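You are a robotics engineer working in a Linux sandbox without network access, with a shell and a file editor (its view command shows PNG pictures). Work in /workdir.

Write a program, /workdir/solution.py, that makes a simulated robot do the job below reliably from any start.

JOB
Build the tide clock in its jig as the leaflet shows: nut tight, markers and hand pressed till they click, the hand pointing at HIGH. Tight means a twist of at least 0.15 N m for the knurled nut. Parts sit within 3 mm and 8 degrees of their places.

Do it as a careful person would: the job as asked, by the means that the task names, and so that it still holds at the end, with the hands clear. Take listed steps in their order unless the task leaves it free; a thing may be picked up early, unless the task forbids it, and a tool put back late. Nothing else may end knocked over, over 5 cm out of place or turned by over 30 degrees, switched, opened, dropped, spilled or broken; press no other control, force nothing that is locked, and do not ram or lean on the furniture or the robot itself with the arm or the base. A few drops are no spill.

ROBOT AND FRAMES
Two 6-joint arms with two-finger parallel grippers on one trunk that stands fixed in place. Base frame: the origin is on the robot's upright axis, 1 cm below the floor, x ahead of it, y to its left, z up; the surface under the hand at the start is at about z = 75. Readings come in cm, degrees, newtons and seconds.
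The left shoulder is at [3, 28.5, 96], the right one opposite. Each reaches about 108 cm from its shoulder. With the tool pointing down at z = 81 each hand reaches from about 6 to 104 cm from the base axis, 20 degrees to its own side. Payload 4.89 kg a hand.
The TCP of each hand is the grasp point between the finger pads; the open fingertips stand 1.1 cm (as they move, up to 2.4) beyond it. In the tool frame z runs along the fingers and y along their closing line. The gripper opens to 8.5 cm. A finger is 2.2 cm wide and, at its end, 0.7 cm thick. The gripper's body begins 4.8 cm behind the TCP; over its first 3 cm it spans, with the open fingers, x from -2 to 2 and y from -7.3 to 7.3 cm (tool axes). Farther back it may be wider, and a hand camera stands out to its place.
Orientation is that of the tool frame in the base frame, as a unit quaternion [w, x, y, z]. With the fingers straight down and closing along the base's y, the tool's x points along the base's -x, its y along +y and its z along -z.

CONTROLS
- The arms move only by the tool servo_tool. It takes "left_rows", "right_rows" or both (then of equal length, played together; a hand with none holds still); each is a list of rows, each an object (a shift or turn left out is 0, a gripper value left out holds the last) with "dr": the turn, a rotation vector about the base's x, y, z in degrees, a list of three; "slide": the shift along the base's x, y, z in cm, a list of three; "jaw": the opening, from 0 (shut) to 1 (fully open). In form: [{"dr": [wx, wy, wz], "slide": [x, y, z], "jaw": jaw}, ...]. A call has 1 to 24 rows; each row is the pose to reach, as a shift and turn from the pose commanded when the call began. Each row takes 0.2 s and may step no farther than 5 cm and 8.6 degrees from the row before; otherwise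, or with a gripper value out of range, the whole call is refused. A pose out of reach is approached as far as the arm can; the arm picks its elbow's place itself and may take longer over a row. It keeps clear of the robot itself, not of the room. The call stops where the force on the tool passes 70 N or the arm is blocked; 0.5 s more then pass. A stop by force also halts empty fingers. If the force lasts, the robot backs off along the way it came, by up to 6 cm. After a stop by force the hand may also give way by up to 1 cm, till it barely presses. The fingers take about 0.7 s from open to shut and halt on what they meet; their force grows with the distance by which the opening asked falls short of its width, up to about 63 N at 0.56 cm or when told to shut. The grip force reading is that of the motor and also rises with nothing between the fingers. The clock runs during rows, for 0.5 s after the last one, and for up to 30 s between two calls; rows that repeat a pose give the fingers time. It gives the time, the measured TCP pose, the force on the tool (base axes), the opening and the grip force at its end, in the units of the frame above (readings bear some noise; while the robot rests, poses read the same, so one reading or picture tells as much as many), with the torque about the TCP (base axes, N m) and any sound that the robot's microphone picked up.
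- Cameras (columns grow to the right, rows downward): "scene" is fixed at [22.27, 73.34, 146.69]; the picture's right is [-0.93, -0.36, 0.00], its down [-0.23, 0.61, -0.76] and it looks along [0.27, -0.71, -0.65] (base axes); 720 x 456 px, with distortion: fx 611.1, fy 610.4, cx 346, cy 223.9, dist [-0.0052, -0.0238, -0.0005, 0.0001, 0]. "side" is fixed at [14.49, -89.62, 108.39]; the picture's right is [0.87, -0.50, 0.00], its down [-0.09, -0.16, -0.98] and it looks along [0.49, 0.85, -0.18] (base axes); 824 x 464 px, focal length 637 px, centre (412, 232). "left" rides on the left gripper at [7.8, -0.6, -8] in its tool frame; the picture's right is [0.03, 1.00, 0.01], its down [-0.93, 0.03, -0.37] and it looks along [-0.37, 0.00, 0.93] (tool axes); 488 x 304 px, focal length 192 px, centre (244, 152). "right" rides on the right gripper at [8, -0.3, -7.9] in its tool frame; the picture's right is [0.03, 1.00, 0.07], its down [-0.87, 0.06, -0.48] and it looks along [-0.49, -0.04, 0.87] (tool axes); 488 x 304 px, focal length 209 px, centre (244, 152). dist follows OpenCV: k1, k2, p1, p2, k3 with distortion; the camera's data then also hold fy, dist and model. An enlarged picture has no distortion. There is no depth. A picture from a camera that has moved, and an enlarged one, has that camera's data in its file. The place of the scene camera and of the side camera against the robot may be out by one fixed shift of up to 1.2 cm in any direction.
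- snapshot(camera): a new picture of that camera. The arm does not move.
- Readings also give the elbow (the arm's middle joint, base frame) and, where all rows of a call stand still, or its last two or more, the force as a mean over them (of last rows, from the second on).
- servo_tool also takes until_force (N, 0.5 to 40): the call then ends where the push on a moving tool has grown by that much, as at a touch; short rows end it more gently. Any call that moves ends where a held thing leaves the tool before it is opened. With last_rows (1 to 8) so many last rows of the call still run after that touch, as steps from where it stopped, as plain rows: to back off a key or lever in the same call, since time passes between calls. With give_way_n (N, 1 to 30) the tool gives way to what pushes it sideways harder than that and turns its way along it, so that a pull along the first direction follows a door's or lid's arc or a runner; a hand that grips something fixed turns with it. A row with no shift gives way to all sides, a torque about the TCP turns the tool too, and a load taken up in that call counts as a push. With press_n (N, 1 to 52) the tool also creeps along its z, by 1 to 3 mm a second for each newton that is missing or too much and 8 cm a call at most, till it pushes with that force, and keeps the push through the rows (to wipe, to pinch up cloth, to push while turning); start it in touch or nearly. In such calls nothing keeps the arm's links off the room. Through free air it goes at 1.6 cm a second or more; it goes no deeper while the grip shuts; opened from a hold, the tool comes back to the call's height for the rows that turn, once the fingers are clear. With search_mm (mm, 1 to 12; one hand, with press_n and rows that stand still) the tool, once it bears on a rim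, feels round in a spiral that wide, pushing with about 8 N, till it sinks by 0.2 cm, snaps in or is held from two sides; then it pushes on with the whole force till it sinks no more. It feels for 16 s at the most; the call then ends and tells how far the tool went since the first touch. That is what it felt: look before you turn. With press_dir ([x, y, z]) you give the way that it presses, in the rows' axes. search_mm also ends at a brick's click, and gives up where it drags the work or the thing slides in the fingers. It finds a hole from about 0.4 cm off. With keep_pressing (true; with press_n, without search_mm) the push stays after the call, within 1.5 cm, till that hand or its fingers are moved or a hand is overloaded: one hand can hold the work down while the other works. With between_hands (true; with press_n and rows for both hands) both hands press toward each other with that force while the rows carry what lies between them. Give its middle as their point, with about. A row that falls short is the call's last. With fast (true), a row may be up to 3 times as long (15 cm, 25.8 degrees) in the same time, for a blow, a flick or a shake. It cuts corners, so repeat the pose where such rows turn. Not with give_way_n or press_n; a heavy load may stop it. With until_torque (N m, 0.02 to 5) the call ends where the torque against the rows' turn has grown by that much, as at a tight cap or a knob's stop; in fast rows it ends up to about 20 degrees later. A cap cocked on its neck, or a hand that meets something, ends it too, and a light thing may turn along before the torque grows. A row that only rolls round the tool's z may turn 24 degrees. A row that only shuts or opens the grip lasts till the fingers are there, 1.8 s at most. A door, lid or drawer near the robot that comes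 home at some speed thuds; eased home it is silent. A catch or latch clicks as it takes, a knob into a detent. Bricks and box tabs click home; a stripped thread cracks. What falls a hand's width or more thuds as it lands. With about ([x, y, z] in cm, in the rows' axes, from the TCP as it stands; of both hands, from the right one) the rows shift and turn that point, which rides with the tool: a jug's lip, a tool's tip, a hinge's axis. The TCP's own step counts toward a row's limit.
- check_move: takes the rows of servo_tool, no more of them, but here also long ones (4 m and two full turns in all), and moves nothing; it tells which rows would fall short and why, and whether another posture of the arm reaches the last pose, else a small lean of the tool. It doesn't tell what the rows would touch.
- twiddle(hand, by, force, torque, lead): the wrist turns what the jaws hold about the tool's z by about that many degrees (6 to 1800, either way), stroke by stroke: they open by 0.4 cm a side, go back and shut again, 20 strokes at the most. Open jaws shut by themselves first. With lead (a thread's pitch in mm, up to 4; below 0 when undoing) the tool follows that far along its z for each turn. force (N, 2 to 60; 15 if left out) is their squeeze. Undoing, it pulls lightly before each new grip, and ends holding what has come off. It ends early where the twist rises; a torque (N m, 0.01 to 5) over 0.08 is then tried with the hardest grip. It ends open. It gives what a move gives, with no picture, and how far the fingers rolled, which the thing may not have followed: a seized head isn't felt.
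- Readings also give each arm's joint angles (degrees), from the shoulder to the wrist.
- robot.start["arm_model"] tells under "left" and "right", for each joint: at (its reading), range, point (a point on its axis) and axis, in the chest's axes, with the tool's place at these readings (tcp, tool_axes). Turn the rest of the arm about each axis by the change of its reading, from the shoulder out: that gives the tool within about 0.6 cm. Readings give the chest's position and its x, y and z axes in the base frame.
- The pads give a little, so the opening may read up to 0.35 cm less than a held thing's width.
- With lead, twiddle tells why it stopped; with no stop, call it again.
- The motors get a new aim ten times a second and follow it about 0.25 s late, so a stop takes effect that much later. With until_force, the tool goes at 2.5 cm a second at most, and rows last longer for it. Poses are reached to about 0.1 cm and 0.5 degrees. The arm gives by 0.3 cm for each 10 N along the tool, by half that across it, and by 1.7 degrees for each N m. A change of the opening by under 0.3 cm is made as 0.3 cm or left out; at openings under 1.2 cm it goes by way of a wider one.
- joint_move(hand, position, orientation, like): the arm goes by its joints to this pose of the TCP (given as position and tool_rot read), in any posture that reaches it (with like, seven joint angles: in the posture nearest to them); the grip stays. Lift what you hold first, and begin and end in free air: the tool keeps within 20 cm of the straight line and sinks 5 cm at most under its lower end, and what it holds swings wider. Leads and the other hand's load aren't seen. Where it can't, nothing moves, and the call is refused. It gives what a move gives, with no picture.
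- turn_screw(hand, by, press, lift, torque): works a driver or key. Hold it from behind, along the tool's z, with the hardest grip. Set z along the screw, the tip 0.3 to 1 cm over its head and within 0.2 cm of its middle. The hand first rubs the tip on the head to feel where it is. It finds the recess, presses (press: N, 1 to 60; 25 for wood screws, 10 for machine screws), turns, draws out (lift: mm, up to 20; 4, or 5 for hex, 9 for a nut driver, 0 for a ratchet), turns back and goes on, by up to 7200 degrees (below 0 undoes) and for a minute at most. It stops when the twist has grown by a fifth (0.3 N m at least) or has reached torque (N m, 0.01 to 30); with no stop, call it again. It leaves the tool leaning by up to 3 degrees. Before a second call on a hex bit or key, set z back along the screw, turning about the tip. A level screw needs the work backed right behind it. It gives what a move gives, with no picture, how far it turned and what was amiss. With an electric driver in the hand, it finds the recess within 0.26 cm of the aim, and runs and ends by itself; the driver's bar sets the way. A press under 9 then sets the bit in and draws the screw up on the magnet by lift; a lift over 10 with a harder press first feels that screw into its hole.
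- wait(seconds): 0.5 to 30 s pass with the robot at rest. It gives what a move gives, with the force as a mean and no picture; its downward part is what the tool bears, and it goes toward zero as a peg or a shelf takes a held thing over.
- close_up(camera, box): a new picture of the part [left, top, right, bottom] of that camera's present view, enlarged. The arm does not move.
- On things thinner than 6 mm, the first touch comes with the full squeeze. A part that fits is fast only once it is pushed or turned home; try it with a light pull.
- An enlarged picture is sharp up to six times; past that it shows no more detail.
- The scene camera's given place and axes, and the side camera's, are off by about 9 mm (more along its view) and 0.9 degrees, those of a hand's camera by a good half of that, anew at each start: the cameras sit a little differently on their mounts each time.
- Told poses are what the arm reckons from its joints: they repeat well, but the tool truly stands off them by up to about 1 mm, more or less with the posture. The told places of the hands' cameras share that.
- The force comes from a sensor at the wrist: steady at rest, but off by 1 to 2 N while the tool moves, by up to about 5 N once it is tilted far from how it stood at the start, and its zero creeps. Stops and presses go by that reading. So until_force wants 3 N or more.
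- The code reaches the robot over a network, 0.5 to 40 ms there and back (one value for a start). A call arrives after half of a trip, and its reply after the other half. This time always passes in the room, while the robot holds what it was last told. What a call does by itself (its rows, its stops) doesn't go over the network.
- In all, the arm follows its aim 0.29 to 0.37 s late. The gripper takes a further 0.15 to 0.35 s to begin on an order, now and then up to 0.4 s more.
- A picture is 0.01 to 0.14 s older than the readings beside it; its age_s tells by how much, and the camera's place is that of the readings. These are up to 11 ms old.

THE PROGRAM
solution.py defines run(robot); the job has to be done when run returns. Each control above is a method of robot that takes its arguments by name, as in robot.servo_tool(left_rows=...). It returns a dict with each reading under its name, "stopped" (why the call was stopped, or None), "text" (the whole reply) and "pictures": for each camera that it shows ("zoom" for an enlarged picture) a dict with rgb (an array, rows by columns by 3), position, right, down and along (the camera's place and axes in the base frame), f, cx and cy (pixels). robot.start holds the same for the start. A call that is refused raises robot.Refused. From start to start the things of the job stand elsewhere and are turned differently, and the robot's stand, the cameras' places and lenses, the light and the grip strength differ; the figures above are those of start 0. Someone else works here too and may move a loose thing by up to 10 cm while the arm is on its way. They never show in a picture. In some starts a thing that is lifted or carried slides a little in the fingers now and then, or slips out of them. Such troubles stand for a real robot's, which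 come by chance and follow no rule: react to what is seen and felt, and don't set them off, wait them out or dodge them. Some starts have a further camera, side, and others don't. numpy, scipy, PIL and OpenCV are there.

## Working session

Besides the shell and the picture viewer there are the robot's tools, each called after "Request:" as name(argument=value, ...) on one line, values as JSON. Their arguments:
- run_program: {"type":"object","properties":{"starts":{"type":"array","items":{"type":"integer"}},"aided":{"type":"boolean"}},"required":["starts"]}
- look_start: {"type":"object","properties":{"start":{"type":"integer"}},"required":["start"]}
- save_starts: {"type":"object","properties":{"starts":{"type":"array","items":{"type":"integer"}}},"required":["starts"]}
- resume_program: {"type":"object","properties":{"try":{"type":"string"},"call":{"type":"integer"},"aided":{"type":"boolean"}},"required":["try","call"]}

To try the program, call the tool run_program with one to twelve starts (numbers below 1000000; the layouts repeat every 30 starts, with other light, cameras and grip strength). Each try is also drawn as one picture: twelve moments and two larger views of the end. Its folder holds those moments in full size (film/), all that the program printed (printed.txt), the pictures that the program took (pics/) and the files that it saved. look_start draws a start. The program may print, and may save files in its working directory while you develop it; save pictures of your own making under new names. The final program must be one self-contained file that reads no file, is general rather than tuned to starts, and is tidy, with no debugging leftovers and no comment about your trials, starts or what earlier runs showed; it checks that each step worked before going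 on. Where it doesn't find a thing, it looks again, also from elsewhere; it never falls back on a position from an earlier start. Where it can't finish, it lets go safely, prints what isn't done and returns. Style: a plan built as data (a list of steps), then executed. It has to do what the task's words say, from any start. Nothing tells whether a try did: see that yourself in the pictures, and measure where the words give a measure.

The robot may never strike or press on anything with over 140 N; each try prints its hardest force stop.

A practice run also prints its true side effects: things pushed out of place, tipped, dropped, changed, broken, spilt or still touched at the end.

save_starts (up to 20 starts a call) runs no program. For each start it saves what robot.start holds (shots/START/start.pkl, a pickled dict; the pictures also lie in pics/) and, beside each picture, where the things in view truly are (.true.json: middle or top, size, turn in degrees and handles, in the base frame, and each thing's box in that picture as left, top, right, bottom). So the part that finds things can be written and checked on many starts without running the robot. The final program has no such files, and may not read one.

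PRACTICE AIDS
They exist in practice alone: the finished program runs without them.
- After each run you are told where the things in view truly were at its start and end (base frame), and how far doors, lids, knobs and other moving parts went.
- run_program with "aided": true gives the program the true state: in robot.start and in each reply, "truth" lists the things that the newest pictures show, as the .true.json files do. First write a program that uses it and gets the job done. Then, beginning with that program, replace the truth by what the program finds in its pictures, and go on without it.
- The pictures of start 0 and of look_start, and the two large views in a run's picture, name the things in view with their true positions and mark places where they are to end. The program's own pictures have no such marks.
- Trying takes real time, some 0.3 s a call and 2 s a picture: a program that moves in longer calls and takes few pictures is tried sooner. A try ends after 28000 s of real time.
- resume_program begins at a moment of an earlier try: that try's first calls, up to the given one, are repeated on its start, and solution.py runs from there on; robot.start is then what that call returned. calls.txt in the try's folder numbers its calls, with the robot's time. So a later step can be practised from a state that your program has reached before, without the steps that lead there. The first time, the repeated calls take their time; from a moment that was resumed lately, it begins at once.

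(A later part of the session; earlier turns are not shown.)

```bash
cd /workdir && cat src/00_head.py src/10_geom.py src/15_shapes.py src/60_handle.py
```

```text
"""Builds the tide clock in its jig, as the leaflet on the bench shows."""

import collections
import functools
import itertools

import cv2
import numpy as np
from numpy.linalg import norm
from scipy import ndimage
from scipy.optimize import least_squares
from scipy.spatial.transform import Rotation


class Setback(Exception):
    """A step did not work out; it may be tried again."""


class NoWay(Setback):
    """An arm cannot get where it is wanted; it has not moved."""


# ---------------------------------------------------------------- geometry

X, Y, Z = np.eye(3)
DOWN = np.diag([-1.0, 1.0, -1.0])


def unit(v):
    v = np.asarray(v, float)
    return v / np.maximum(np.linalg.norm(v, axis=-1, keepdims=True), 1e-12)


def turn(vector):
    """The rotation matrix of a rotation vector in degrees."""
    return cv2.Rodrigues(np.radians(np.asarray(vector, float)))[0]


def turn_between(a, b):
    """The rotation vector, in degrees, that takes orientation a to b."""
    return Rotation.from_matrix(b @ a.T).as_rotvec(degrees=True)


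def swing(a, b):
    """The least rotation that takes direction a to direction b."""
    axis = np.cross(a, b)
    if norm(axis) < 1e-9:
        axis = np.cross(a, [0.6, 0.8, 0.01])
    return turn(unit(axis) * angle_between(a, b))


def angle_between(a, b):
    return np.degrees(np.arctan2(norm(np.cross(a, b)), np.dot(a, b)))


def heading(v):
    return np.degrees(np.arctan2(v[1], v[0]))


def wrap(angle):
    return (angle + 180.0) % 360.0 - 180.0


def tool(yaw=0.0, pitch=0.0):
    """Fingers down; a positive pitch raises the camera's side of the hand."""
    return turn(Z * yaw) @ turn(Y * pitch) @ DOWN


def ring(radius, z=0.0, n=36, centre=(0.0, 0.0)):
    a = np.arange(n) * 2 * np.pi / n
    return np.c_[centre[0] + radius * np.cos(a), centre[1] + radius * np.sin(a), np.full(n, z)]


def lathe(*profile):
    return np.vstack([ring(r, z, 48) for r, z in profile])


def box(xs, ys, zs):
    return np.array(list(itertools.product(xs, ys, zs)), float)


class Pose:
    """Place, orientation and size factor of a thing."""

    def __init__(self, p, R=None, s=1.0):
        self.p = np.array(p, float)
        self.R = np.eye(3) if R is None else np.array(R, float)
        self.s = float(s)

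    def world(self, local):
        return self.p + self.s * np.asarray(local, float) @ self.R.T

    def local(self, world):
        return (np.asarray(world, float) - self.p) @ self.R / self.s

    def nudged(self, d):
        """Shifted by d[:3], turned by d[3:6] and grown by the share d[6]."""
        return Pose(self.p + d[:3], turn(d[3:6]) @ self.R, self.s * (1 + d[6]))

    def shifted(self, d):
        return Pose(self.p + d, self.R, self.s)

    def spun(self, angle):
        return Pose(self.p, self.R @ turn(Z * angle), self.s)

    def turned_about(self, local, R):
        """The pose with this orientation in which one of the thing's points stays put."""
        return Pose(self.world(local) - self.s * R @ local, R, self.s)

    def towards(self, other, share):
        return Pose(self.p + share * (other.p - self.p), turn(share * turn_between(self.R, other.R)) @ self.R, self.s)

    def carrying(self, held):
        """The pose of a thing that has the pose `held` in this frame."""
        return Pose(self.p + self.R @ held.p, self.R @ held.R, held.s)

    def holding(self, thing):
        """The pose of a thing in this frame."""
        return Pose(self.R.T @ (thing.p - self.p), self.R.T @ thing.R, thing.s)

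    def holder(self, held):
        """The frame in which this pose reads as `held`."""
        R = self.R @ held.R.T
        return Pose(self.p - R @ held.p, R)

    @property
    def axis(self):
        return self.R[:, 2]

    @property
    def yaw(self):
        return heading(self.R[:, 0])

    @property
    def tilt(self):
        return angle_between(self.axis, Z)


# ---------------------------------------------------------------- the kit's shapes
# In cm at size factor 1. The x axis points to HIGH, the z axis up.

DIAL_HALF, DIAL_THICK, DIAL_RING, HOLE = 9.0, 1.2, 6.9, 0.445      # from the middle of its face
HOURS = ring(DIAL_RING, 0.0, 12) * [1, -1, 1]                       # clockwise from HIGH
DIAL_HOLES = np.vstack([HOURS, np.zeros(3)])
DIAL_BODY = box((-DIAL_HALF, DIAL_HALF), (-DIAL_HALF, DIAL_HALF), (-DIAL_THICK, 0))
PEDESTAL = lathe((7.5, -6), (7.5, -DIAL_THICK))

JIG_HALF, JIG_THICK = 10.84, 1.15                                   # from the middle of its board's top
POCKET_INNER, POCKET_OUTER, POCKET_HEIGHT, POCKET_GAP = 2.9, 3.79, 0.57, 1.1
JIG_BOARD = box((-JIG_HALF, JIG_HALF), (-JIG_HALF, JIG_HALF), (-JIG_THICK, 0))
JIG_SCREWS = box((-9.81, 9.81), (-9.81, 9.81), (0,))
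JIG_POSTS = box((-7.2, 7.2), (-7.2, 7.2), (0,))
JIG_PINS = np.vstack([box((-9.5, 9.5), (-6.83, 6.83), (0,)), box((-6.83, 6.83), (-9.5, 9.5), (0,))])
JIG_FITTINGS = ([box((-POCKET_OUTER, POCKET_OUTER), (-POCKET_OUTER, POCKET_OUTER), (0, POCKET_HEIGHT))]
                + [lathe((0.85, 0), (0.85, 1.6)) + post for post in JIG_POSTS]
                + [lathe((0.42, 0), (0.42, 2.9)) + pin for pin in JIG_PINS])

RACK_DEEP, RACK_WIDE, RACK_THICK = 6.8, 8.8, 1.6                    # from the middle of its block's top
TRAY_END, TRAY_TOP = -12.5, -1.2
RACK_HOLES = box((-4.6, 0, 4.6), (-6.6, -2.2, 2.2, 6.6), (0,))
WASHER_POST = np.array([-10.0, 6.2, -0.2])
RACK_BLOCK = box((-RACK_DEEP, RACK_DEEP), (-RACK_WIDE, RACK_WIDE), (-RACK_THICK, 0))
TRAY = box((TRAY_END, 0), (-RACK_WIDE, RACK_WIDE), (-RACK_THICK, TRAY_TOP))
PEG = [lathe((0.6, -1), (0.6, 0)) + WASHER_POST, lathe((0.3, 0), (0.3, 0.5)) + WASHER_POST]

CASE_HALF, CASE_HEIGHT, THREAD_TOP, SPINDLE_TOP = 2.8, 1.6, 3.9, 4.87  # from the middle of its foot
CASE = box((-CASE_HALF, CASE_HALF), (-CASE_HALF, CASE_HALF), (0, CASE_HEIGHT))
HANGER = box((CASE_HALF, 5.2), (-0.9, 0.9), (0.2, 0.35))
THREAD = lathe((0.4, CASE_HEIGHT), (0.4, THREAD_TOP - 0.17), (0.28, THREAD_TOP))
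SPINDLE = lathe((0.2, THREAD_TOP), (0.2, SPINDLE_TOP - 0.06), (0.14, SPINDLE_TOP))

WASHER_RADIUS, WASHER_THICK = 1.01, 0.18
WASHER = lathe((WASHER_RADIUS, 0), (WASHER_RADIUS, WASHER_THICK))
NUT_RADIUS, NUT_THICK = 1.1, 0.8
NUT = lathe((NUT_RADIUS - 0.05, 0), (NUT_RADIUS, 0.07), (NUT_RADIUS, NUT_THICK - 0.07), (NUT_RADIUS - 0.05, NUT_THICK))

HEAD_RADIUS, HEAD_HEIGHT, STEM_RADIUS, STEM_LENGTH = 0.85, 1.4, 0.4, 0.95  # from under its head
HEAD = lathe((HEAD_RADIUS, 0), (HEAD_RADIUS, 0.87), (0.7, 1.24), (0.31, HEAD_HEIGHT))
STEM = lathe((STEM_RADIUS, 0), (STEM_RADIUS, 0.09 - STEM_LENGTH), (0.31, -STEM_LENGTH))

HUB_RADIUS, HUB_HEIGHT = 0.7, 1.37                                  # from the middle of its hub's foot
HUB = lathe((HUB_RADIUS, 0), (HUB_RADIUS, 1.12), (0.41, 1.3), (0.05, HUB_HEIGHT))
POINTER = np.vstack([box((0.5,), (-0.35, 0.35), (0, 0.2)), box((5.33,), (-0.105, 0.105), (0, 0.2))])
TAIL = np.vstack([box((-0.5,), (-0.3, 0.3), (0, 0.2)), box((-1.83,), (-0.48, 0.48), (0, 0.2))])

BODIES = {"movement": [CASE, HANGER, THREAD, SPINDLE], "dial": [DIAL_BODY], "washer": [WASHER],
          "nut": [NUT], "marker": [HEAD, STEM], "hand": [HUB, POINTER, TAIL]}
MIDDLES = {"movement": Z * 0.8, "washer": Z * 0.1, "nut": Z * 0.45, "marker": Z * 0.6, "hand": Z * 0.6}
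LUMP = lathe((1.1, -1), (1.1, 1))                                   # a loose thing not yet made out

TOLD_TABLE = 75.0
TOP = box((20, 200), (-200, 200), (-50, 0))
TRUNK = box((-20, 15), (-56, 56), (80, 96))
KEEP_OUT = [box((36, 90), (-150, 150), (-5, 120)),                  # from the jig: the wall
            box((-40, 40), (-150, -56), (-5, 18))]                  # and the neighbour's work
NEIGHBOURS_EASEL = np.array([10.0, -68.0, -1.0])
SCRAP_HEIGHT = 2.4

LEAFLET_LEAN = 60.0                                                 # from the middle of its foot, x up the sheet
EASEL = box((0, 31), (-21.2, 21.2), (-12, 0))
SHEET = np.array([[0.8, -21, 0], [30.8, -21, 0], [30.8, 21, 0], [0.8, 21, 0]])
PLAN_MIDDLE, PLAN_HALF, PLAN_RING = np.array([5.3, -12.6, 0]), 3.43, 2.2   # its view from above
ICONS = [box((18.15,), right + np.array([0, 2.75, 5.5]), (0,)) for right in (1.0, -9.1, -19.1)]  # of the marker steps

TINTS = {"blue marker": (-0.45, 0.68), "aqua marker": (-0.58, 0.05), "green marker": (-0.74, -0.54),
         "white marker": (0.0, 0.0), "brown marker": (0.52, -0.52), "washer": (0.0, 0.05), "nut": (0.3, -1.0),
         "hand": (1.25, -0.08), "stem": (0.2, -0.55)}


# ---------------------------------------------------------------- taking parts and putting them down

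Handling = collections.namedtuple("Handling", [
    "level",    # the height on the part at which it is gripped
    "dip",      # how far the pads reach below that
    "width",
    "entry",    # the height over its seat at which it may first touch
    "enough"])  # and that from which it finds its seat by itself
HANDLING = {"movement": Handling(1.2, 0.42, 2 * CASE_HALF, POCKET_HEIGHT, 0.3),
            "washer": Handling(0.09, 0.3, 2 * WASHER_RADIUS, 2.07, 0.65),
            "nut": Handling(0.42, 0.25, 2 * NUT_RADIUS, 1.17, 0.3),
            "marker": Handling(0.5, 0.3, 2 * HEAD_RADIUS, STEM_LENGTH, 0.68),
            "hand": Handling(0.75, 0.42, 2 * HUB_RADIUS, 0.5, 0.16)}
SLIGHT_PITCHES, STEEP_PITCHES = (0, -15, 15, -30, 30), (-38, -44, 45, 52, 60)
SLIDES = (0.45, 0.9)
PROBES = np.vstack([np.zeros(3), ring(0.22, 0, 6), ring(0.45, 0, 10)])

Grasp = collections.namedtuple("Grasp", "cost arm pose opening square onward", defaults=[None])


def square_pinches(part, floor):
    """Tool poses that close squarely across a part's axis, with the width that they meet."""
    level, dip, width = HANDLING[part.kind][:3]
    point, tilt = part.pose.world(Z * level), part.pose.tilt
    dip = min(dip if tilt < 30 else 0.72, point[2] - floor + 0.08)
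    if 30 < tilt < 150:
        yaws = heading(part.pose.axis) + np.array([0, 180])
    else:
        yaws = part.pose.yaw + np.arange(0, 360, 90 if part.kind == "movement" else 15)
    for yaw, pitch in itertools.product(yaws, SLIGHT_PITCHES + (STEEP_PITCHES if tilt > 30 else ())):
        pose = pinch(point, tool(yaw, pitch), dip, width)
        if tilt > 30 and pitch:
            # The pads' leading corner will be their lowest once the part is turned: hold it back.
            ahead = unit(pose.axis * [1, 1, 0])
            pose = pose.shifted(ahead * min(0.0, 0.82 - ((pose.world(pad_rim(width)) - point) @ ahead).max()))
        yield pose, width * part.pose.s


def makeshift_pinches(part, floor):
    """Tool poses that close on a part's body from any side, to get it out of a corner."""
    body = part.pose.world(np.vstack(BODIES[part.kind][:1 + (part.kind == "marker")])) - part.middle
    dip = min(0.38, part.middle[2] - floor + 0.08)
    for yaw, pitch, slide in itertools.product(range(0, 360, 15), SLIGHT_PITCHES + (45,), (0, -0.7, 0.7)):
        R = tool(heading(part.pose.axis) + yaw, pitch)
        span = body @ R[:, 1]
        point = part.middle + R[:, 1] * (span.max() + span.min()) / 2 + slide * np.cross(R[:, 1], Z)
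        yield pinch(point, R, dip, np.ptp(span)), np.ptp(span)


def same_grasp(one, other):
    """Whether two tool poses put the fingers at about the same places, on whichever side the camera is."""
    return norm(one.p - other.p) < 1.0 and min(norm(turn_between(one.spun(spin).R, other.R)) for spin in (0, 180)) < 20


def grasps(bench, part, pinches=square_pinches):
    """The ways to take a part, the easiest first."""
    obstacles, litter, found = bench.obstacles(part), bench.litter(), []
    floor = Obstacles(bench.floors()).top(part.middle + 0.3 * Z)
    for (pose, width), arm in itertools.product(pinches(part, floor), bench.rig.arms):
        for play in (1.1, 0.6):
            opening = min(width + play, FULL_OPENING)
            cost = obstacles.crowding(arm, pose, opening)
            if cost < np.inf:
                cost += (25 * max(0.0, 0.3 - litter.room(arm, pose, opening)) - 10 * play + abs(arm.roll(pose)) / 60
                         + (part.pose.tilt < 30) * angle_between(pose.axis, -Z) + 60 * (arm is not bench.arm)
                         + sum(30 for bad in bench.bad_grasps if same_grasp(bad, pose)))
                found.append(Grasp(cost, arm, pose, opening, pinches is square_pinches))
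                break
    return sorted(found, key=lambda grasp: grasp.cost)


def interim_grasps(bench, part):
    """Grasps to lay a part down anew with: square ones that can turn it over, and then those on its ends."""
    yield from sorted(grasps(bench, part),
                      key=lambda way: way.cost + 2 * max(90, angle_between(way.pose.axis, -part.pose.axis)))[:4]
    yield from sorted(grasps(bench, part, makeshift_pinches),
                      key=lambda way: way.cost - 60 * (way.pose.R[:, 1] @ part.pose.axis) ** 2 - way.pose.tilt / 3)[:8]


def pad_clearance(bench, part, pose):
    """How much higher than at its seat a part has to stay for the pads to clear the dial."""
    if part.kind == "movement":
        return -np.inf
    return bench.dial.p[2] + 0.08 - pose.world(pad_rim(HANDLING[part.kind].width))[:, 2].min()


def spins(bench, arm, part, grip, seat):
    """The costs and turns about its seat's axis with which a part, so gripped, can be set in, the easiest first."""
    handling, obstacles, found = HANDLING[part.kind], bench.obstacles(part), []
    lift = max(0.0, pad_clearance(bench, part, seat.holder(grip)))
    if lift < handling.enough and angle_between(grip.axis, -Z) < (4 if part.kind == "nut" else 64):
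        for spin in (0,) if part.kind in ("movement", "hand") else range(0, 360, 15):
            pose = seat.spun(spin).holder(grip).shifted(lift * Z)
            found.append((obstacles.crowding(arm, pose, handling.width + 0.9) + abs(arm.roll(pose)) / 60, spin))
    return sorted(entry for entry in found if entry[0] < np.inf)


def direct_grasps(bench, part, seat):
    """A few grasps with which a part can be set straight into its seat, the easiest first."""
    options = ((grasp, spins(bench, grasp.arm, part, grasp.pose.holding(part.pose), seat))
               for grasp in grasps(bench, part))
    fitting = (grasp._replace(cost=grasp.cost + turns[0][0] + 20 / len(turns),
                              onward=seat.spun(turns[0][1]).holder(grasp.pose.holding(part.pose)))
               for grasp, turns in options if turns)
    return sorted(itertools.islice(fitting, 6), key=lambda grasp: grasp.cost)


def approach(bench, part, ways):
    """Brings a hand over a part for the first of these grasps that it can get to; returns that grasp, or None."""
    for grasp in ways:
        arm = grasp.arm
        use(bench, arm)
        if grasp.onward and not bench.rig.can_follow({arm: arm.through((grasp.onward.shifted(10 * Z), grasp.onward))}):
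            continue
        try:
            bench.hover(arm, [grasp.pose], 5.0 if part.kind == "movement" else 3.0, grasp.opening)
            return grasp
        except NoWay:
            continue
    return None


def take(bench, part, grasp):
    """Grips and lifts the part over which the hand stands."""
    arm, pose = grasp.arm, grasp.pose
    note("take", part.name, part.pose, arm.side, pose, grasp.cost, grasp.opening, grasp.square)
    if angle_between(arm.pose.carrying(arm.camera).p - part.middle, Z) < 45:
        view = arm.picture(part.middle, 4 + 1.6 * HANDLING[part.kind].width)
        if not stands_there(view, part, 0.4):
            raise Setback("the %s is no longer where it was" % part.name)
    bench.bad_grasps.append(pose)
    if not arm.go(pose, stride=0.25, until_force=4):
        if arm.pose.p[2] > pose.p[2] + 0.3:
            raise Setback("the fingers met something beside the %s" % part.name)
        arm.shift(0.08 * Z)
    width = HANDLING[part.kind].width * bench.scale
    arm.set_jaws(width - 0.5)
    note("gripped", arm.opening, width)
    if not -0.35 < arm.opening - width < (0.2 if grasp.square else FULL_OPENING):
        raise Setback("the %s was not gripped" % part.name)
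    grip = arm.pose.holding(part.pose)
    if grasp.square:
        across = max(grip.R.T[:2], key=lambda side: abs(side[1])) if part.kind == "movement" else None
        R = swing(grip.axis, grip.axis * [1, 0, 1]) if across is None else swing(across, across * Y)
        grip = grip.turned_about(MIDDLES[part.kind], R @ grip.R).shifted(-Y * grip.world(MIDDLES[part.kind]))
    arm.held, part.grip, part.down = part, grip, -arm.pose.R[2]
    carry(bench.rig, {arm: grip}, arm.aim.carrying(grip).shifted(3.2 * Z), stride=0.5)
    bench.bad_grasps.pop()


def glide(start, goals, stride):
    """Evenly spaced poses from a start through the goals."""
    poses = []
    for a, b in zip((start,) + goals, goals):
        count = int(max(norm(b.p - a.p) / stride, norm(turn_between(a.R, b.R)) / 4)) + 1
        poses += [a.towards(b, (k + 1) / count) for k in range(count)]
    return poses


def carry(rig, grips, *goals, stride=0.2):
    """Moves a thing that one or two hands hold; returns the force that acts on them together."""
    arm, grip = next(iter(grips.items()))
    poses = glide(arm.aim.carrying(grip), goals, stride) + [goals[-1]]
    if not rig.play({arm: [pose.holder(grip) for pose in poses] for arm, grip in grips.items()}):
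        raise Setback("a part was lost or stopped while it was carried")
    return sum(arm.force for arm in grips)


def sight_held(view, part, downs):
    """The pose of a held part and the share of its outline that shows; its weight may have made it slide."""
    spread, fits = (0.2, 0.2, 0.2, 0, 0, 5 * (part.kind in ("hand", "movement")), 0.2), []
    for slide, down in [(0.0, -Z), *itertools.product(SLIDES, downs)]:
        guess = part.pose.shifted(slide * down)
        pose, share = fit_part([view], part.kind, guess, spread, (8, 4, 2, 2))
        doubt = 0.2 * (slide > 0) + 0.1 * slide + norm(pose.p - guess.p) + 2 * abs(pose.s / guess.s - 1)
        fits.append((share - doubt, pose, share))
    return max(fits, key=lambda found: found[0])[1:]


def regauge(bench, arm, seat):
    """Measures in one picture how the part sits between the fingers and where its seat is, which it returns."""
    part = arm.held
    part.pose = arm.pose.carrying(part.grip)
    view = arm.picture(part.middle - Z, {"movement": 13, "hand": 12}.get(part.kind, 8))
    pose, share = sight_held(view, part, (-Z, arm.pose.R @ part.down))
    note("regauge", part.name, (pose.p - part.pose.p) @ arm.pose.R, pose.s / part.pose.s, share)
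    if share > 0.5:
        part.grip = arm.pose.holding(Pose(pose.world(MIDDLES[part.kind]) - part.pose.s * pose.R @ MIDDLES[part.kind],
                                          pose.R, part.pose.s))
    for body in BODIES[part.kind]:
        view.hide(pose.world(body))
    if part.kind != "movement":
        dial, share = fit([view], bench.dial, dial_outline, (0.03, 0.03, 0.01, 0, 0, 0, 0), (6, 3, 2), "darkness")
        note("   seat", dial.p - bench.dial.p, share)
        if share > 0.5:
            return seat.shifted(dial.p - bench.dial.p)
    return seat


def feel_in(rig, grips, seat, entry, enough, lowest):
    """Lowers a carried thing onto its seat, giving way sideways and trying round about where it stands on a rim."""
    arm, grip = next(iter(grips.items()))
    for probe in PROBES:
        goal, height, push, stalls = seat.shifted(probe), entry, np.zeros(3), 0
        unloaded = carry(rig, grips, goal.shifted((entry + 0.35) * Z))
        while height > lowest if push[2] < 7 else norm(push[:2]) > 1.5 and stalls < 3:
            if push[2] < 7:
                height = max(lowest, height - 0.35)
            else:
                stalls += 1
            if norm(push[:2]) > 1.5:
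                goal = goal.shifted(np.clip(push * [1, 1, 0] / 50, -0.1, 0.1))
            push = carry(rig, grips, goal.shifted(height * Z)) - unloaded
        left = arm.pose.carrying(grip).p[2] - seat.p[2]
        note("felt", probe, goal.p - seat.p, left, height, push)
        if left < enough:
            return True
        carry(rig, grips, goal.shifted((entry + 0.6) * Z), stride=0.5)
    return False


def let_go(arm):
    part = arm.held
    part.pose = arm.pose.carrying(part.grip)
    arm.go(Pose(np.r_[arm.aim.p[:2], max(arm.aim.p[2], arm.pose.p[2])], arm.aim.R))
    arm.set_jaws(arm.opening + 0.9)
    arm.held = part.grip = None
    arm.shift((5.0 if part.kind == "movement" else 3.2) * Z, stride=0.8)


def free_places(bench, arm):
    """Clear places on the bench, the roomiest and handiest first."""
    places = bench.ground.world(box(range(-18, 14, 2), range(-44, 32, 2), (0,)))
    room = np.min([field.distance(places + Z) for field in (bench.obstacles(TOP), bench.litter())], 0)
    stretch = norm((places - arm.shoulder - [46, -22 * arm.sign, 0])[:, :2], axis=1)
    chosen = []
    for k in np.argsort(0.08 * stretch - np.minimum(room, 7.0)):
        if room[k] > 3.0 and all(norm(places[k] - other) > 7 for other in chosen):
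            chosen.append(places[k])
    return chosen


def resting_poses(bench, arm):
    """Tool poses that lay the held part down at a clear place: a marker on its side, all else upright."""
    part, obstacles = arm.held, bench.obstacles()
    body = np.vstack([part.grip.world(np.vstack(BODIES[part.kind])), pad_rim(arm.opening)])
    tilt = 86.0 if part.kind == "marker" else 0.0
    pitch = min(range(-38, 61, 2), key=lambda pitch: abs(angle_between(tool(0, pitch) @ part.grip.axis, Z) - tilt)
                + abs(pitch) / 5)
    for place in free_places(bench, arm):
        poses = [Pose(np.r_[(place - R @ part.grip.p)[:2], bench.table - (body @ R[2]).min()], R)
                 for R in (tool(yaw, pitch) for yaw in range(0, 360, 30))]
        costs = [obstacles.crowding(arm, pose, arm.opening + 0.9) + abs(arm.roll(pose)) / 60 for pose in poses]
        yield from (poses[k] for k in np.argsort(costs) if costs[k] < np.inf)


def lay_down(bench, arm, seat=None):
    """Puts the held part on the bench, if possible so that it can be taken to the given seat from there."""
    part = arm.held
    poses, scores = list(itertools.islice(resting_poses(bench, arm), 48)), []
    for pose in poses * bool(seat):
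        ways = direct_grasps(bench, Part(part.kind, pose.carrying(part.grip)), seat)
        scores.append((sum(1.0 if way.arm is arm else 0.2 for way in ways), pose))
        if scores[-1][0] >= 3:
            break
    pose = bench.hover(arm, [pose for _, pose in sorted(scores, key=lambda entry: -entry[0])[:3]] + poses, 2.5)
    note("lay down", part.name, pose.carrying(part.grip))
    arm.go(pose.shifted(-0.6 * Z), stride=0.25, until_force=4)
    let_go(arm)
    forget(bench, part)


def forget(bench, part):
    """Keeps of a loose part only about where it should be."""
    bench.parts.remove(part)
    bench.last_seen = part.middle
    if part.name in TINTS:
        level = Obstacles(bench.floors()).top(part.middle + Z) + 0.7
        bench.spots.insert(0, Spot(np.r_[part.middle[:2], level], np.array(TINTS[part.name]), 9.0, part.name))


def fetch(bench, name, place):
    """Takes up a part so that it can go to its place; lays it down anew where that needs another grip."""
    for _ in range(4):
        part = find_movement(bench, bench.arm) if name == "movement" else seek(bench, bench.arm, name)
        direct = approach(bench, part, direct_grasps(bench, part, bench.seat(place)))
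        grasp = direct or approach(bench, part, interim_grasps(bench, part))
        if not grasp:
            raise Setback("there is no room to grip the %s" % name)
        take(bench, part, grasp)
        if direct:
            return part
        lay_down(bench, bench.arm, bench.seat(place))
    raise Setback("no grip was found with which the %s can be fitted" % name)


def bring(bench, name, place):
    """Fetches a part and lowers it onto its seat; it is still held afterwards."""
    part = fetch(bench, name, place)
    arm, handling = bench.arm, HANDLING[part.kind]
    for _ in range(2):
        seat = bench.seat(place)
        poses = [seat.spun(spin).holder(part.grip) for _, spin in spins(bench, arm, part, part.grip, seat)]
        seat = bench.hover(arm, poses, handling.entry + 2.2).carrying(part.grip)
        note("bring", name, seat.holder(part.grip))
        part.seat, part.clicks = seat, bench.rig.clicks
        seat = regauge(bench, arm, seat)
        pose = seat.holder(part.grip)
        arm.go(pose.shifted((handling.entry + 0.9) * Z), stride=0.25)
        arm.aim = arm.aim.towards(arm.pose, 0.6)
        lowest = max(-0.25, pad_clearance(bench, part, pose))
        if feel_in(bench.rig, {arm: part.grip}, seat, handling.entry, handling.enough, lowest):
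            return part
    raise Setback("the %s did not go into its place" % name)
```

```bash
cd /workdir && cat src/65_dial.py src/70_job.py src/80_run.py
```

```text
# ---------------------------------------------------------------- carrying the dial between both hands

SPREAD = 7.0                                # the fingers' opening along the dial's edge
SQUEEZE = 11.0                              # newtons
SAFE_OVERHANG = 2.2                         # how far the dial may be slid on its block
DIAL_ENTRY = SPINDLE_TOP - CASE_HEIGHT
# How far a hand leans outward and along the edge, and how high over the dial's underside its fingers' corners bear.
STANCES = ((12, 0, -0.25), (4, 0, -0.25), (12, 7, -0.1), (12, -7, -0.1), (25, 0, 0.35), (10, 0, 0.8), (40, 0, 0.4),
           (0, 10, 0.4), (0, -10, 0.4), (-4, 0, 0.85))


def edge_grip(scale, side, facing, lean, sway, level):
    """The dial's pose in the frame of a hand that bears on one edge, its camera facing in (1) or out (-1)."""
    R = turn(Y * lean) @ turn(X * sway) @ tool(90 - 90 * facing)
    corners = box((0.75 * facing,), (-SPREAD / 2, SPREAD / 2), (fingertip(SPREAD) - 0.35,)) @ R.T
    corner = corners[corners[:, 2].argmax()] * [1, 0, 1]
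    hand = Pose(np.array([scale * DIAL_HALF + 0.35, 0, level - scale * DIAL_THICK]) - corner, R)
    return hand.holding(Pose(np.zeros(3), turn(-Z * side), scale))


def inward(grip):
    """The direction from a hand to the dial's middle, in the tool's frame."""
    return unit(grip.p - grip.axis * (grip.p @ grip.axis))


def apart(grips, gap):
    return {arm: grip.shifted(gap * inward(grip)) for arm, grip in grips.items()}


def dial_ways(bench, start, goal):
    """The corners of the dial's way over the spindle, turning either way round."""
    top = max(start.p[2] + 2.0, goal.p[2] + 2.0, bench.jig.world(Z * (SPINDLE_TOP + DIAL_THICK))[2] + 1.8)
    angle = wrap(goal.yaw - start.yaw)
    for whole in (angle, angle - 360 * np.sign(angle))[:1 + (abs(angle) > 150)]:
        yield tuple(Pose(np.r_[start.towards(goal, t).p[:2], top], turn(Z * (start.yaw + t * whole)), start.s)
                    for t in (0, 0.5, 1))


def dial_plans(bench, start, goal, limit):
    """Grips for both hands with the way on which they can carry the dial, the surest first.

    The line between the hands turns by no more than `limit` degrees from straight across.
    """
    obstacles, plans = bench.obstacles(DIAL_BODY), []
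    for way, side in itertools.product(dial_ways(bench, start, goal), (0, 90, 180, 270)):
        stations, options = glide(start, (start,) + way + (goal,), 4.0), {}
        crossing = max(abs(wrap(station.yaw + side - 90)) for station in stations)
        corners = np.vstack([station.world(DIAL_BODY) for station in glide(way[0], way, 4.0)])
        if crossing > limit or obstacles.distance(corners).min() < 0.5:
            continue
        for arm in bench.rig.arms:
            options[arm] = []
            for (rank, stance), facing in itertools.product(enumerate(STANCES), (1, -1)):
                grip = edge_grip(start.s, side + 90 - 90 * arm.sign, facing, *stance)
                first, last = (end.holder(grip.shifted(gap * inward(grip))) for end, gap in ((start, 1.2), (goal, 0.4)))
                poses = [first.shifted(4 * Z), first] + [station.holder(grip) for station in stations] + [last]
                if (all(map(arm.reaches, poses)) and np.abs(np.diff([arm.roll(pose) for pose in poses])).max() < 90
                        and all(obstacles.room(arm, pose, SPREAD) > 0.1 for pose in poses)):
                    options[arm].append((rank, grip, poses))
        for left, right in itertools.product(*options.values()):
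            plans.append((left[0] + right[0] + (crossing / 60) ** 2, way, left, right))
    for _, way, left, right in sorted(plans, key=lambda plan: plan[0]):
        if all(bench.rig.can_follow({arm: thinned(arm.path(arm.aim, poses[0]), 6) + thinned(poses[phase::3], 18)
                                     for arm, (_, _, poses) in zip(bench.rig.arms, (left, right))})
               for phase in range(3)):
            note("dial plan", _, left[0], right[0], left[2][0], right[2][0])
            yield {bench.left: left[1], bench.right: right[1]}, way


def next_dial_move(bench, seat):
    """Grips, way, goal and height of first touch for the dial's next move, if both hands can get at it.

    That is to its seat, or first a turn on the spot where the arms would cross too far. Where the dial's block
    leaves the fingers no room, they let it slide down the last bit of the spindle.
    """
    dial = bench.dial
    angle = wrap(seat.yaw - dial.yaw)
    for to_seat, on_the_spot, short in ((110, 55, 0), (140, 100, 0), (180, 180, 0), (180, 0, 1.2)):
        turns = [(dial.spun(step * np.sign(angle)), on_the_spot, 0.5) for step in np.arange(abs(angle), 15, -10)]
        for goal, limit, entry in [(seat.shifted(short * Z), to_seat, DIAL_ENTRY - short)] + turns:
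            for grips, way in dial_plans(bench, dial, goal, limit):
                return grips, way, goal, entry
    return None


def coax_dial(bench):
    """Slides the dial a little over its block with the left hand, to bring it into the right one's reach."""
    arm, dial, obstacles = bench.left, bench.dial, bench.obstacles(DIAL_BODY)
    for side in sorted((0, 90, 180, 270), key=lambda side: dial.spun(side).local(bench.right.shoulder)[0])[:2]:
        outward = dial.spun(side).R[:, 0]
        goal = dial.shifted(-2 * outward)
        poses = [dial.holder(edge_grip(dial.s, side, facing, lean, 0, 0.3)).shifted(1.2 * outward)
                 for lean in (0, -8, -16) for facing in (1, -1)]
        poses = [pose for pose in poses if obstacles.crowding(arm, pose, SPREAD) < np.inf]
        if poses and np.abs((goal.p - bench.pedestal.p) @ bench.jig.R).max() < SAFE_OVERHANG:
            if not arm.go(bench.hover(arm, poses, 4.0, SPREAD), stride=0.4, until_force=5):
                raise Setback("the fingers met something beside the dial")
            arm.go(*(arm.aim.shifted(-depth * outward) for depth in (3.2, 2.2)), stride=0.25)
            arm.shift(4 * Z, stride=0.8)
            bench.dial = goal
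            return
    raise Setback("the hands cannot both get at the dial")


def squeezing_force(grips, unloaded):
    return np.mean([(unloaded[arm] - arm.pose.R.T @ arm.force) @ inward(grip) for arm, grip in grips.items()])


def squeeze(rig, grips, dial, unloaded):
    """Moves the hands together or apart till they hold the dial firmly; returns the new grips."""
    for _ in range(12):
        force = squeezing_force(grips, unloaded)
        note("squeeze", force)
        if abs(force - SQUEEZE) < 2.5:
            return grips
        grips = apart(grips, np.clip((force - SQUEEZE) / 35, -0.2, 0.2))
        rig.play({arm: [dial.holder(grip)] * 2 for arm, grip in grips.items()})
    raise Setback("the dial is not between the hands")


def dial_in_view(arm, expected):
    """The dial's pose as the camera of a hand at its edge sees it."""
    pose, share = fit([arm.picture()], expected, face_outline, (0.3, 0.3, 0.1, 1, 1, 2, 0), (8, 4, 2, 2))
    note("dial in view", pose.p - expected.p, turn_between(expected.R, pose.R), share)
    if share < 0.5:
        raise Setback("the dial is not where it should be")
    return pose


def flank_dial(bench, grips):
    """Lowers the hands on either side of the dial."""
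    wide = {arm: bench.dial.holder(grip) for arm, grip in apart(grips, 1.2).items()}
    for arm, pose in wide.items():
        bench.travel(arm, pose.shifted(4 * Z), SPREAD)
    if norm(dial_in_view(bench.left, bench.dial).p - bench.dial.p) > 0.4:
        raise Setback("the dial has been moved")
    if not bench.rig.play({arm: glide(arm.aim, (pose,), 0.4) for arm, pose in wide.items()}, until_force=5):
        raise Setback("the fingers met something beside the dial")


def move_dial(bench, grips, way, goal, entry):
    """Takes the dial between both hands and sets it down at the goal, or else back where it was."""
    rig, start, passed = bench.rig, bench.dial, []
    flank_dial(bench, grips)
    unloaded = {arm: arm.pose.R.T @ arm.force for arm in grips}
    bench.left.dial = bench.right.dial = None
    try:
        rig.play({arm: glide(arm.aim, (start.holder(grip),), 0.25) for arm, grip in grips.items()})
        grips = squeeze(rig, grips, start, unloaded)
        for corner in way:
            carry(rig, grips, corner, stride=0.8)
            passed.append(corner)
            grips = squeeze(rig, grips, corner, unloaded)
        seen = dial_in_view(bench.left, way[-1])
        grips = {arm: arm.aim.holding(seen) for arm in grips}
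        if not feel_in(rig, grips, goal, entry, 0.4, -0.3):
            raise Setback("the dial did not go into its place")
        bench.dial = goal
    except Setback:
        if passed and squeezing_force(grips, unloaded) > SQUEEZE / 3:
            carry(rig, grips, *passed[::-1], stride=0.8)
            feel_in(rig, grips, start, 0.5, np.inf, -0.3)
        raise
    finally:
        aside = {arm: arm.aim.shifted(-0.85 * arm.aim.R @ inward(grip)) for arm, grip in grips.items()}
        rig.play({arm: glide(arm.aim, (pose, pose.shifted(6 * Z)), 0.5) for arm, pose in aside.items()})


# ---------------------------------------------------------------- the steps of the job

NUT_START, NUT_TORQUE, THREAD_PITCH = 0.85, 0.25, 1.0   # cm over the dial's face, N m, mm
HAND_LOOSE, HAND_SEAT = 1.57, 1.17                      # cm over the dial's face
HARDEST_PRESS = 62.0
ATTEMPTS = 7

Step = collections.namedtuple("Step", "title action arguments", defaults=[()])


def fit_movement(bench):
    part = bring(bench, "movement", None)
    let_go(bench.arm)
    views = from_two_sides(bench, bench.arm, bench.jig.p + 2 * Z, 22, 13)
    part.pose, share = fit(views, part.pose, movement_outline, (0.3, 0.3, 0.3, 3, 3, 3, 0), (8, 4, 2, 2), "hues")
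    off = bench.jig.holding(part.pose)
    note("movement sits", off, share)
    if share < 0.4 or norm(off.p) > 0.3 or norm(turn_between(np.eye(3), off.R)) > 4:
        raise Setback("the movement does not sit in the jig's pocket")
    part.fitted = True


def fit_dial(bench):
    seat = Pose(bench.jig.world(Z * (CASE_HEIGHT + DIAL_THICK)), bench.jig.R, bench.scale)
    seat.p[:2] = (seat.p[:2] + bench.parts[0].pose.world(Z * THREAD_TOP)[:2]) / 2
    for _ in range(7):
        bench.park(bench.right)
        bench.arm = bench.left
        try:
            measure_dial(bench, bench.left)
        except Setback:
            find_dial(bench, bench.left)
            measure_dial(bench, bench.left)
        note("dial off", seat.holding(bench.dial))
        if norm(bench.dial.p - seat.p) < 0.3 and norm(turn_between(bench.dial.R, seat.R)) < 2.5:
            return
        move = next_dial_move(bench, seat)
        if move:
            move_dial(bench, *move)
        else:
            coax_dial(bench)
    raise Setback("the dial does not lie in the jig")


def waiting(bench, name):
    """The part of this name that stands at its seat and is not yet made fast, if there is one."""
    return next((part for part in bench.parts if part.name == name and not part.fitted), None)


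def set_in(bench, name, place):
    """Sets a part loosely at its place on the dial, unless it is there already."""
    part = waiting(bench, name)
    if not part:
        part = bring(bench, name, place)
        let_go(bench.arm)
    part.pose = part.seat = bench.seat(place)
    return part


def fit_washer(bench):
    part = set_in(bench, "washer", np.zeros(3))
    if not stands_there(bench.look(bench.arm, part.middle, 19, 6, Z - 0.3 * X), part, 0.45):
        raise Setback("the washer does not lie on the dial")
    part.fitted = True


def fit_nut(bench):
    part = waiting(bench, "nut") or bring(bench, "nut", Z * NUT_START)
    arm, height = bench.arm, NUT_START
    R = tool(arm.aim.yaw + 180)
    if not arm.held:
        bench.travel(arm, pinch(bench.dial.world(4 * Z), R, 0.25, 2 * NUT_RADIUS))
    arm.held = part.grip = None
    part.pose = part.seat = bench.seat(Z * WASHER_THICK)
    for _ in range(7):
        arm.go(pinch(bench.dial.world(Z * (height + 0.48)), R, 0.25, 2 * NUT_RADIUS), stride=0.25,
               opening=2 * NUT_RADIUS + 0.9)
        reply = bench.rig.call("twiddle", hand=arm.side, by=1800, force=20, torque=NUT_TORQUE, lead=THREAD_PITCH)
        arm.aim, height = arm.pose, max(WASHER_THICK, height - 0.3)
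        arm.set_jaws(2 * NUT_RADIUS + 0.9)
        if "torque asked" in str(reply["stopped"]):
            break
    else:
        raise Setback("the nut does not come tight")
    arm.shift(3.5 * Z, stride=0.8)
    bench.left.dial = bench.right.dial = None
    measure_dial(bench, arm)
    if not stands_there(bench.look(arm, part.middle, 19, 7, Z - X), part):
        raise Setback("the nut is not down on the washer")
    part.fitted = True


def push_till_click(rig, arm, part):
    """Presses down harder and harder till the part has clicked, and eases off again."""
    start = arm.pose
    unloaded = arm.force[2] - 25 * (start.p[2] - arm.aim.p[2])
    while rig.clicks == part.clicks and arm.force[2] - unloaded < HARDEST_PRESS and start.p[2] - arm.pose.p[2] < 1.0:
        if not arm.shift(-0.3 * Z):
            break
    arm.go(Pose(np.r_[arm.aim.p[:2], arm.pose.p[2]], arm.aim.R), stride=0.8)


def press_home(bench, part, height, travel):
    """Presses a part home with the shut fingers, unless it has clicked already or has more than `travel` to go."""
    rig, arm, top = bench.rig, bench.arm, part.pose.world(Z * height)
    if rig.clicks == part.clicks:
        if bench.touch(arm, top, part) > top[2] + travel:
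            raise Setback("the %s does not stand in its place" % part.name)
        note("proud", arm.pose.world(pad_rim(0.0))[:, 2].min() - top[2])
        push_till_click(rig, arm, part)
        note("pressed", arm.pose.world(pad_rim(0.0))[:, 2].min() - top[2])
        arm.shift(3 * Z)
    if rig.clicks == part.clicks:
        raise Setback("the %s did not click" % part.name)
    part.fitted = True


def fit_marker(bench, hour, colour):
    press_home(bench, set_in(bench, colour + " marker", HOURS[hour]), HEAD_HEIGHT, 0.6)


def hand_error(bench, view):
    """The angle from HIGH to where the hand on the spindle points."""
    seat = bench.seat(Z * HAND_SEAT)
    fits = (fit_part([view], "hand", seat.spun(spin), (0.1, 0.1, 0, 0, 0, 5, 0), (8, 4, 2, 2))
            for spin in (0, wrap(pointer_heading(view, seat.p) - seat.yaw)))
    hand, share = max(fits, key=lambda found: found[1])
    note("hand", seat.holding(hand), share)
    if share < 0.6:
        raise Setback("the hand is not seen on the spindle")
    return wrap(hand.yaw - seat.yaw)


def grip_hub(bench, arm, part):
    """Grips the hand on the spindle, with one finger over its pointer and one over its tail."""
    level, width = part.pose.world(0.8 * Z), 2 * HUB_RADIUS * bench.scale
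    poses = [pinch(level, tool(part.pose.yaw + side), 0.3, width) for side in (90, -90, 60, -60)]
    pose = bench.hover(arm, [pose for pose in poses if abs(arm.roll(pose)) < 140], 2.5, width + 1.2)
    arm.go(pose, stride=0.25)
    arm.set_jaws(0.0)
    if abs(arm.opening - width) > 0.35:
        raise Setback("the hand's hub was not gripped")


def aim_hand(bench, arm, part):
    """Turns the gripped hand till the camera shows it pointing at HIGH."""
    for _ in range(4):
        error = hand_error(bench, arm.picture(part.pose.p, 10))
        if abs(error) < 1.5:
            return
        arm.go(Pose(arm.aim.p, turn(-error * Z) @ arm.aim.R), sweep=3.0)
        part.pose = part.seat = bench.seat(Z * HAND_SEAT)
    raise Setback("the hand could not be aimed")


def fit_hand(bench):
    """Sets the hand on loosely, aims it and presses it home without letting go, for it cannot be turned later."""
    part, seat = set_in(bench, "hand", Z * HAND_LOOSE), bench.seat(Z * HAND_SEAT)
    arm = bench.arm
    part.pose = part.seat = seat.spun(hand_error(bench, bench.look(arm, seat.p, 19, 14, Z - 0.1 * X)))
    if bench.rig.clicks == part.clicks:
        grip_hub(bench, arm, part)
        aim_hand(bench, arm, part)
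        push_till_click(bench.rig, arm, part)
        arm.set_jaws(arm.opening + 1.2)
        arm.shift(3 * Z, stride=0.8)
    press_home(bench, part, HUB_HEIGHT, 0.75)


def inspect(bench, markers):
    """Checks in a last look that every marker and the hand are as the leaflet shows."""
    view = bench.look(bench.arm, bench.dial.p, 26, 20, Z - 0.1 * X)
    for hour, colour in markers:
        if marker_colour(tint_at(view, bench.dial.world(HOURS[hour] + ring(0.5, 1.3, 12)))) != colour:
            raise Setback("the marker at %d o'clock is not %s" % (hour or 12, colour))
    if abs(hand_error(bench, view)) > 7:
        raise Setback("the hand does not point at HIGH")


def is_at_seat(bench, part):
    view, seated = bench.look(bench.arm, part.seat.p, 22, 9), Part(part.kind, part.seat)
    return stands_there(view, seated, 0.5) and unlikeness(tint_at(view, seated.middle + ring(0.62)), part.name) < 1.4


def free_hand(bench, arm):
    """Lays down what the hand carries, or else opens it and lifts it off the work."""
    part = arm.held
    if part and arm.opening > HANDLING[part.kind].width * bench.scale - 0.35:
        arm.shift(Z * np.clip(bench.table + 12 - arm.pose.p[2], 0, 4), stride=0.8)
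        lay_down(bench, arm)
        return
    if part:
        part.pose = arm.pose.carrying(part.grip)
        arm.held = part.grip = None
    if arm.pose.p[2] < bench.table + 12:
        arm.set_jaws(arm.opening + 0.6)
        arm.shift(4 * Z, stride=0.8)
        arm.aim = arm.pose


def recover(bench):
    """Frees the hands after a setback and drops what is no longer sure."""
    for arm in bench.rig.arms:
        free_hand(bench, arm)
    for part in [part for part in bench.parts if not part.fitted]:
        if part.seat and part.name in TINTS and is_at_seat(bench, part):
            part.pose = part.seat
        else:
            forget(bench, part)


def assembly(marker_steps):
    """The leaflet's steps in their order."""
    markers = [marker for step in marker_steps for marker in step]
    return [Step("set the movement into the jig", fit_movement),
            Step("lay the dial over the movement", fit_dial),
            Step("look over the small parts", look_over_parts),
            Step("put the washer on", fit_washer),
            Step("screw the nut tight", fit_nut),
            *(Step("press the %s marker in at %d o'clock" % (colour, hour or 12), fit_marker, (hour, colour))
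              for hour, colour in markers),
            Step("press the hand on, pointing at HIGH", fit_hand),
            Step("check the finished clock", inspect, (markers,))]


def persist(bench, step):
    """Carries out one step, trying again after setbacks."""
    for attempt in range(ATTEMPTS):
        try:
            if attempt:
                recover(bench)
            return step.action(bench, *step.arguments)
        except bench.rig.mishaps as setback:
            print("%s: %s" % (step.title, setback))
            note("SETBACK", step.title, repr(setback), where(setback))
    raise Setback("could not " + step.title)


def stand_down(bench):
    """Lets go of everything and takes both hands away from the work."""
    for action, arm in itertools.product((free_hand, Bench.park), bench.rig.arms):
        try:
            action(bench, arm)
        except bench.rig.mishaps as setback:
            print("While standing down: %s" % setback)


def run(robot):
    bench = Bench(robot)
    plan = [Step("find the dial, the jig and the leaflet", take_stock), Step("build the clock", None)]
    try:
        plan = assembly(persist(bench, plan[0]))
        while plan:
            persist(bench, plan[0])
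            plan.pop(0)
        print("The tide clock is built.")
    except Setback as setback:
        print("Stopped: %s. Not done: %s." % (setback, "; ".join(step.title for step in plan)))
    finally:
        stand_down(bench)
```

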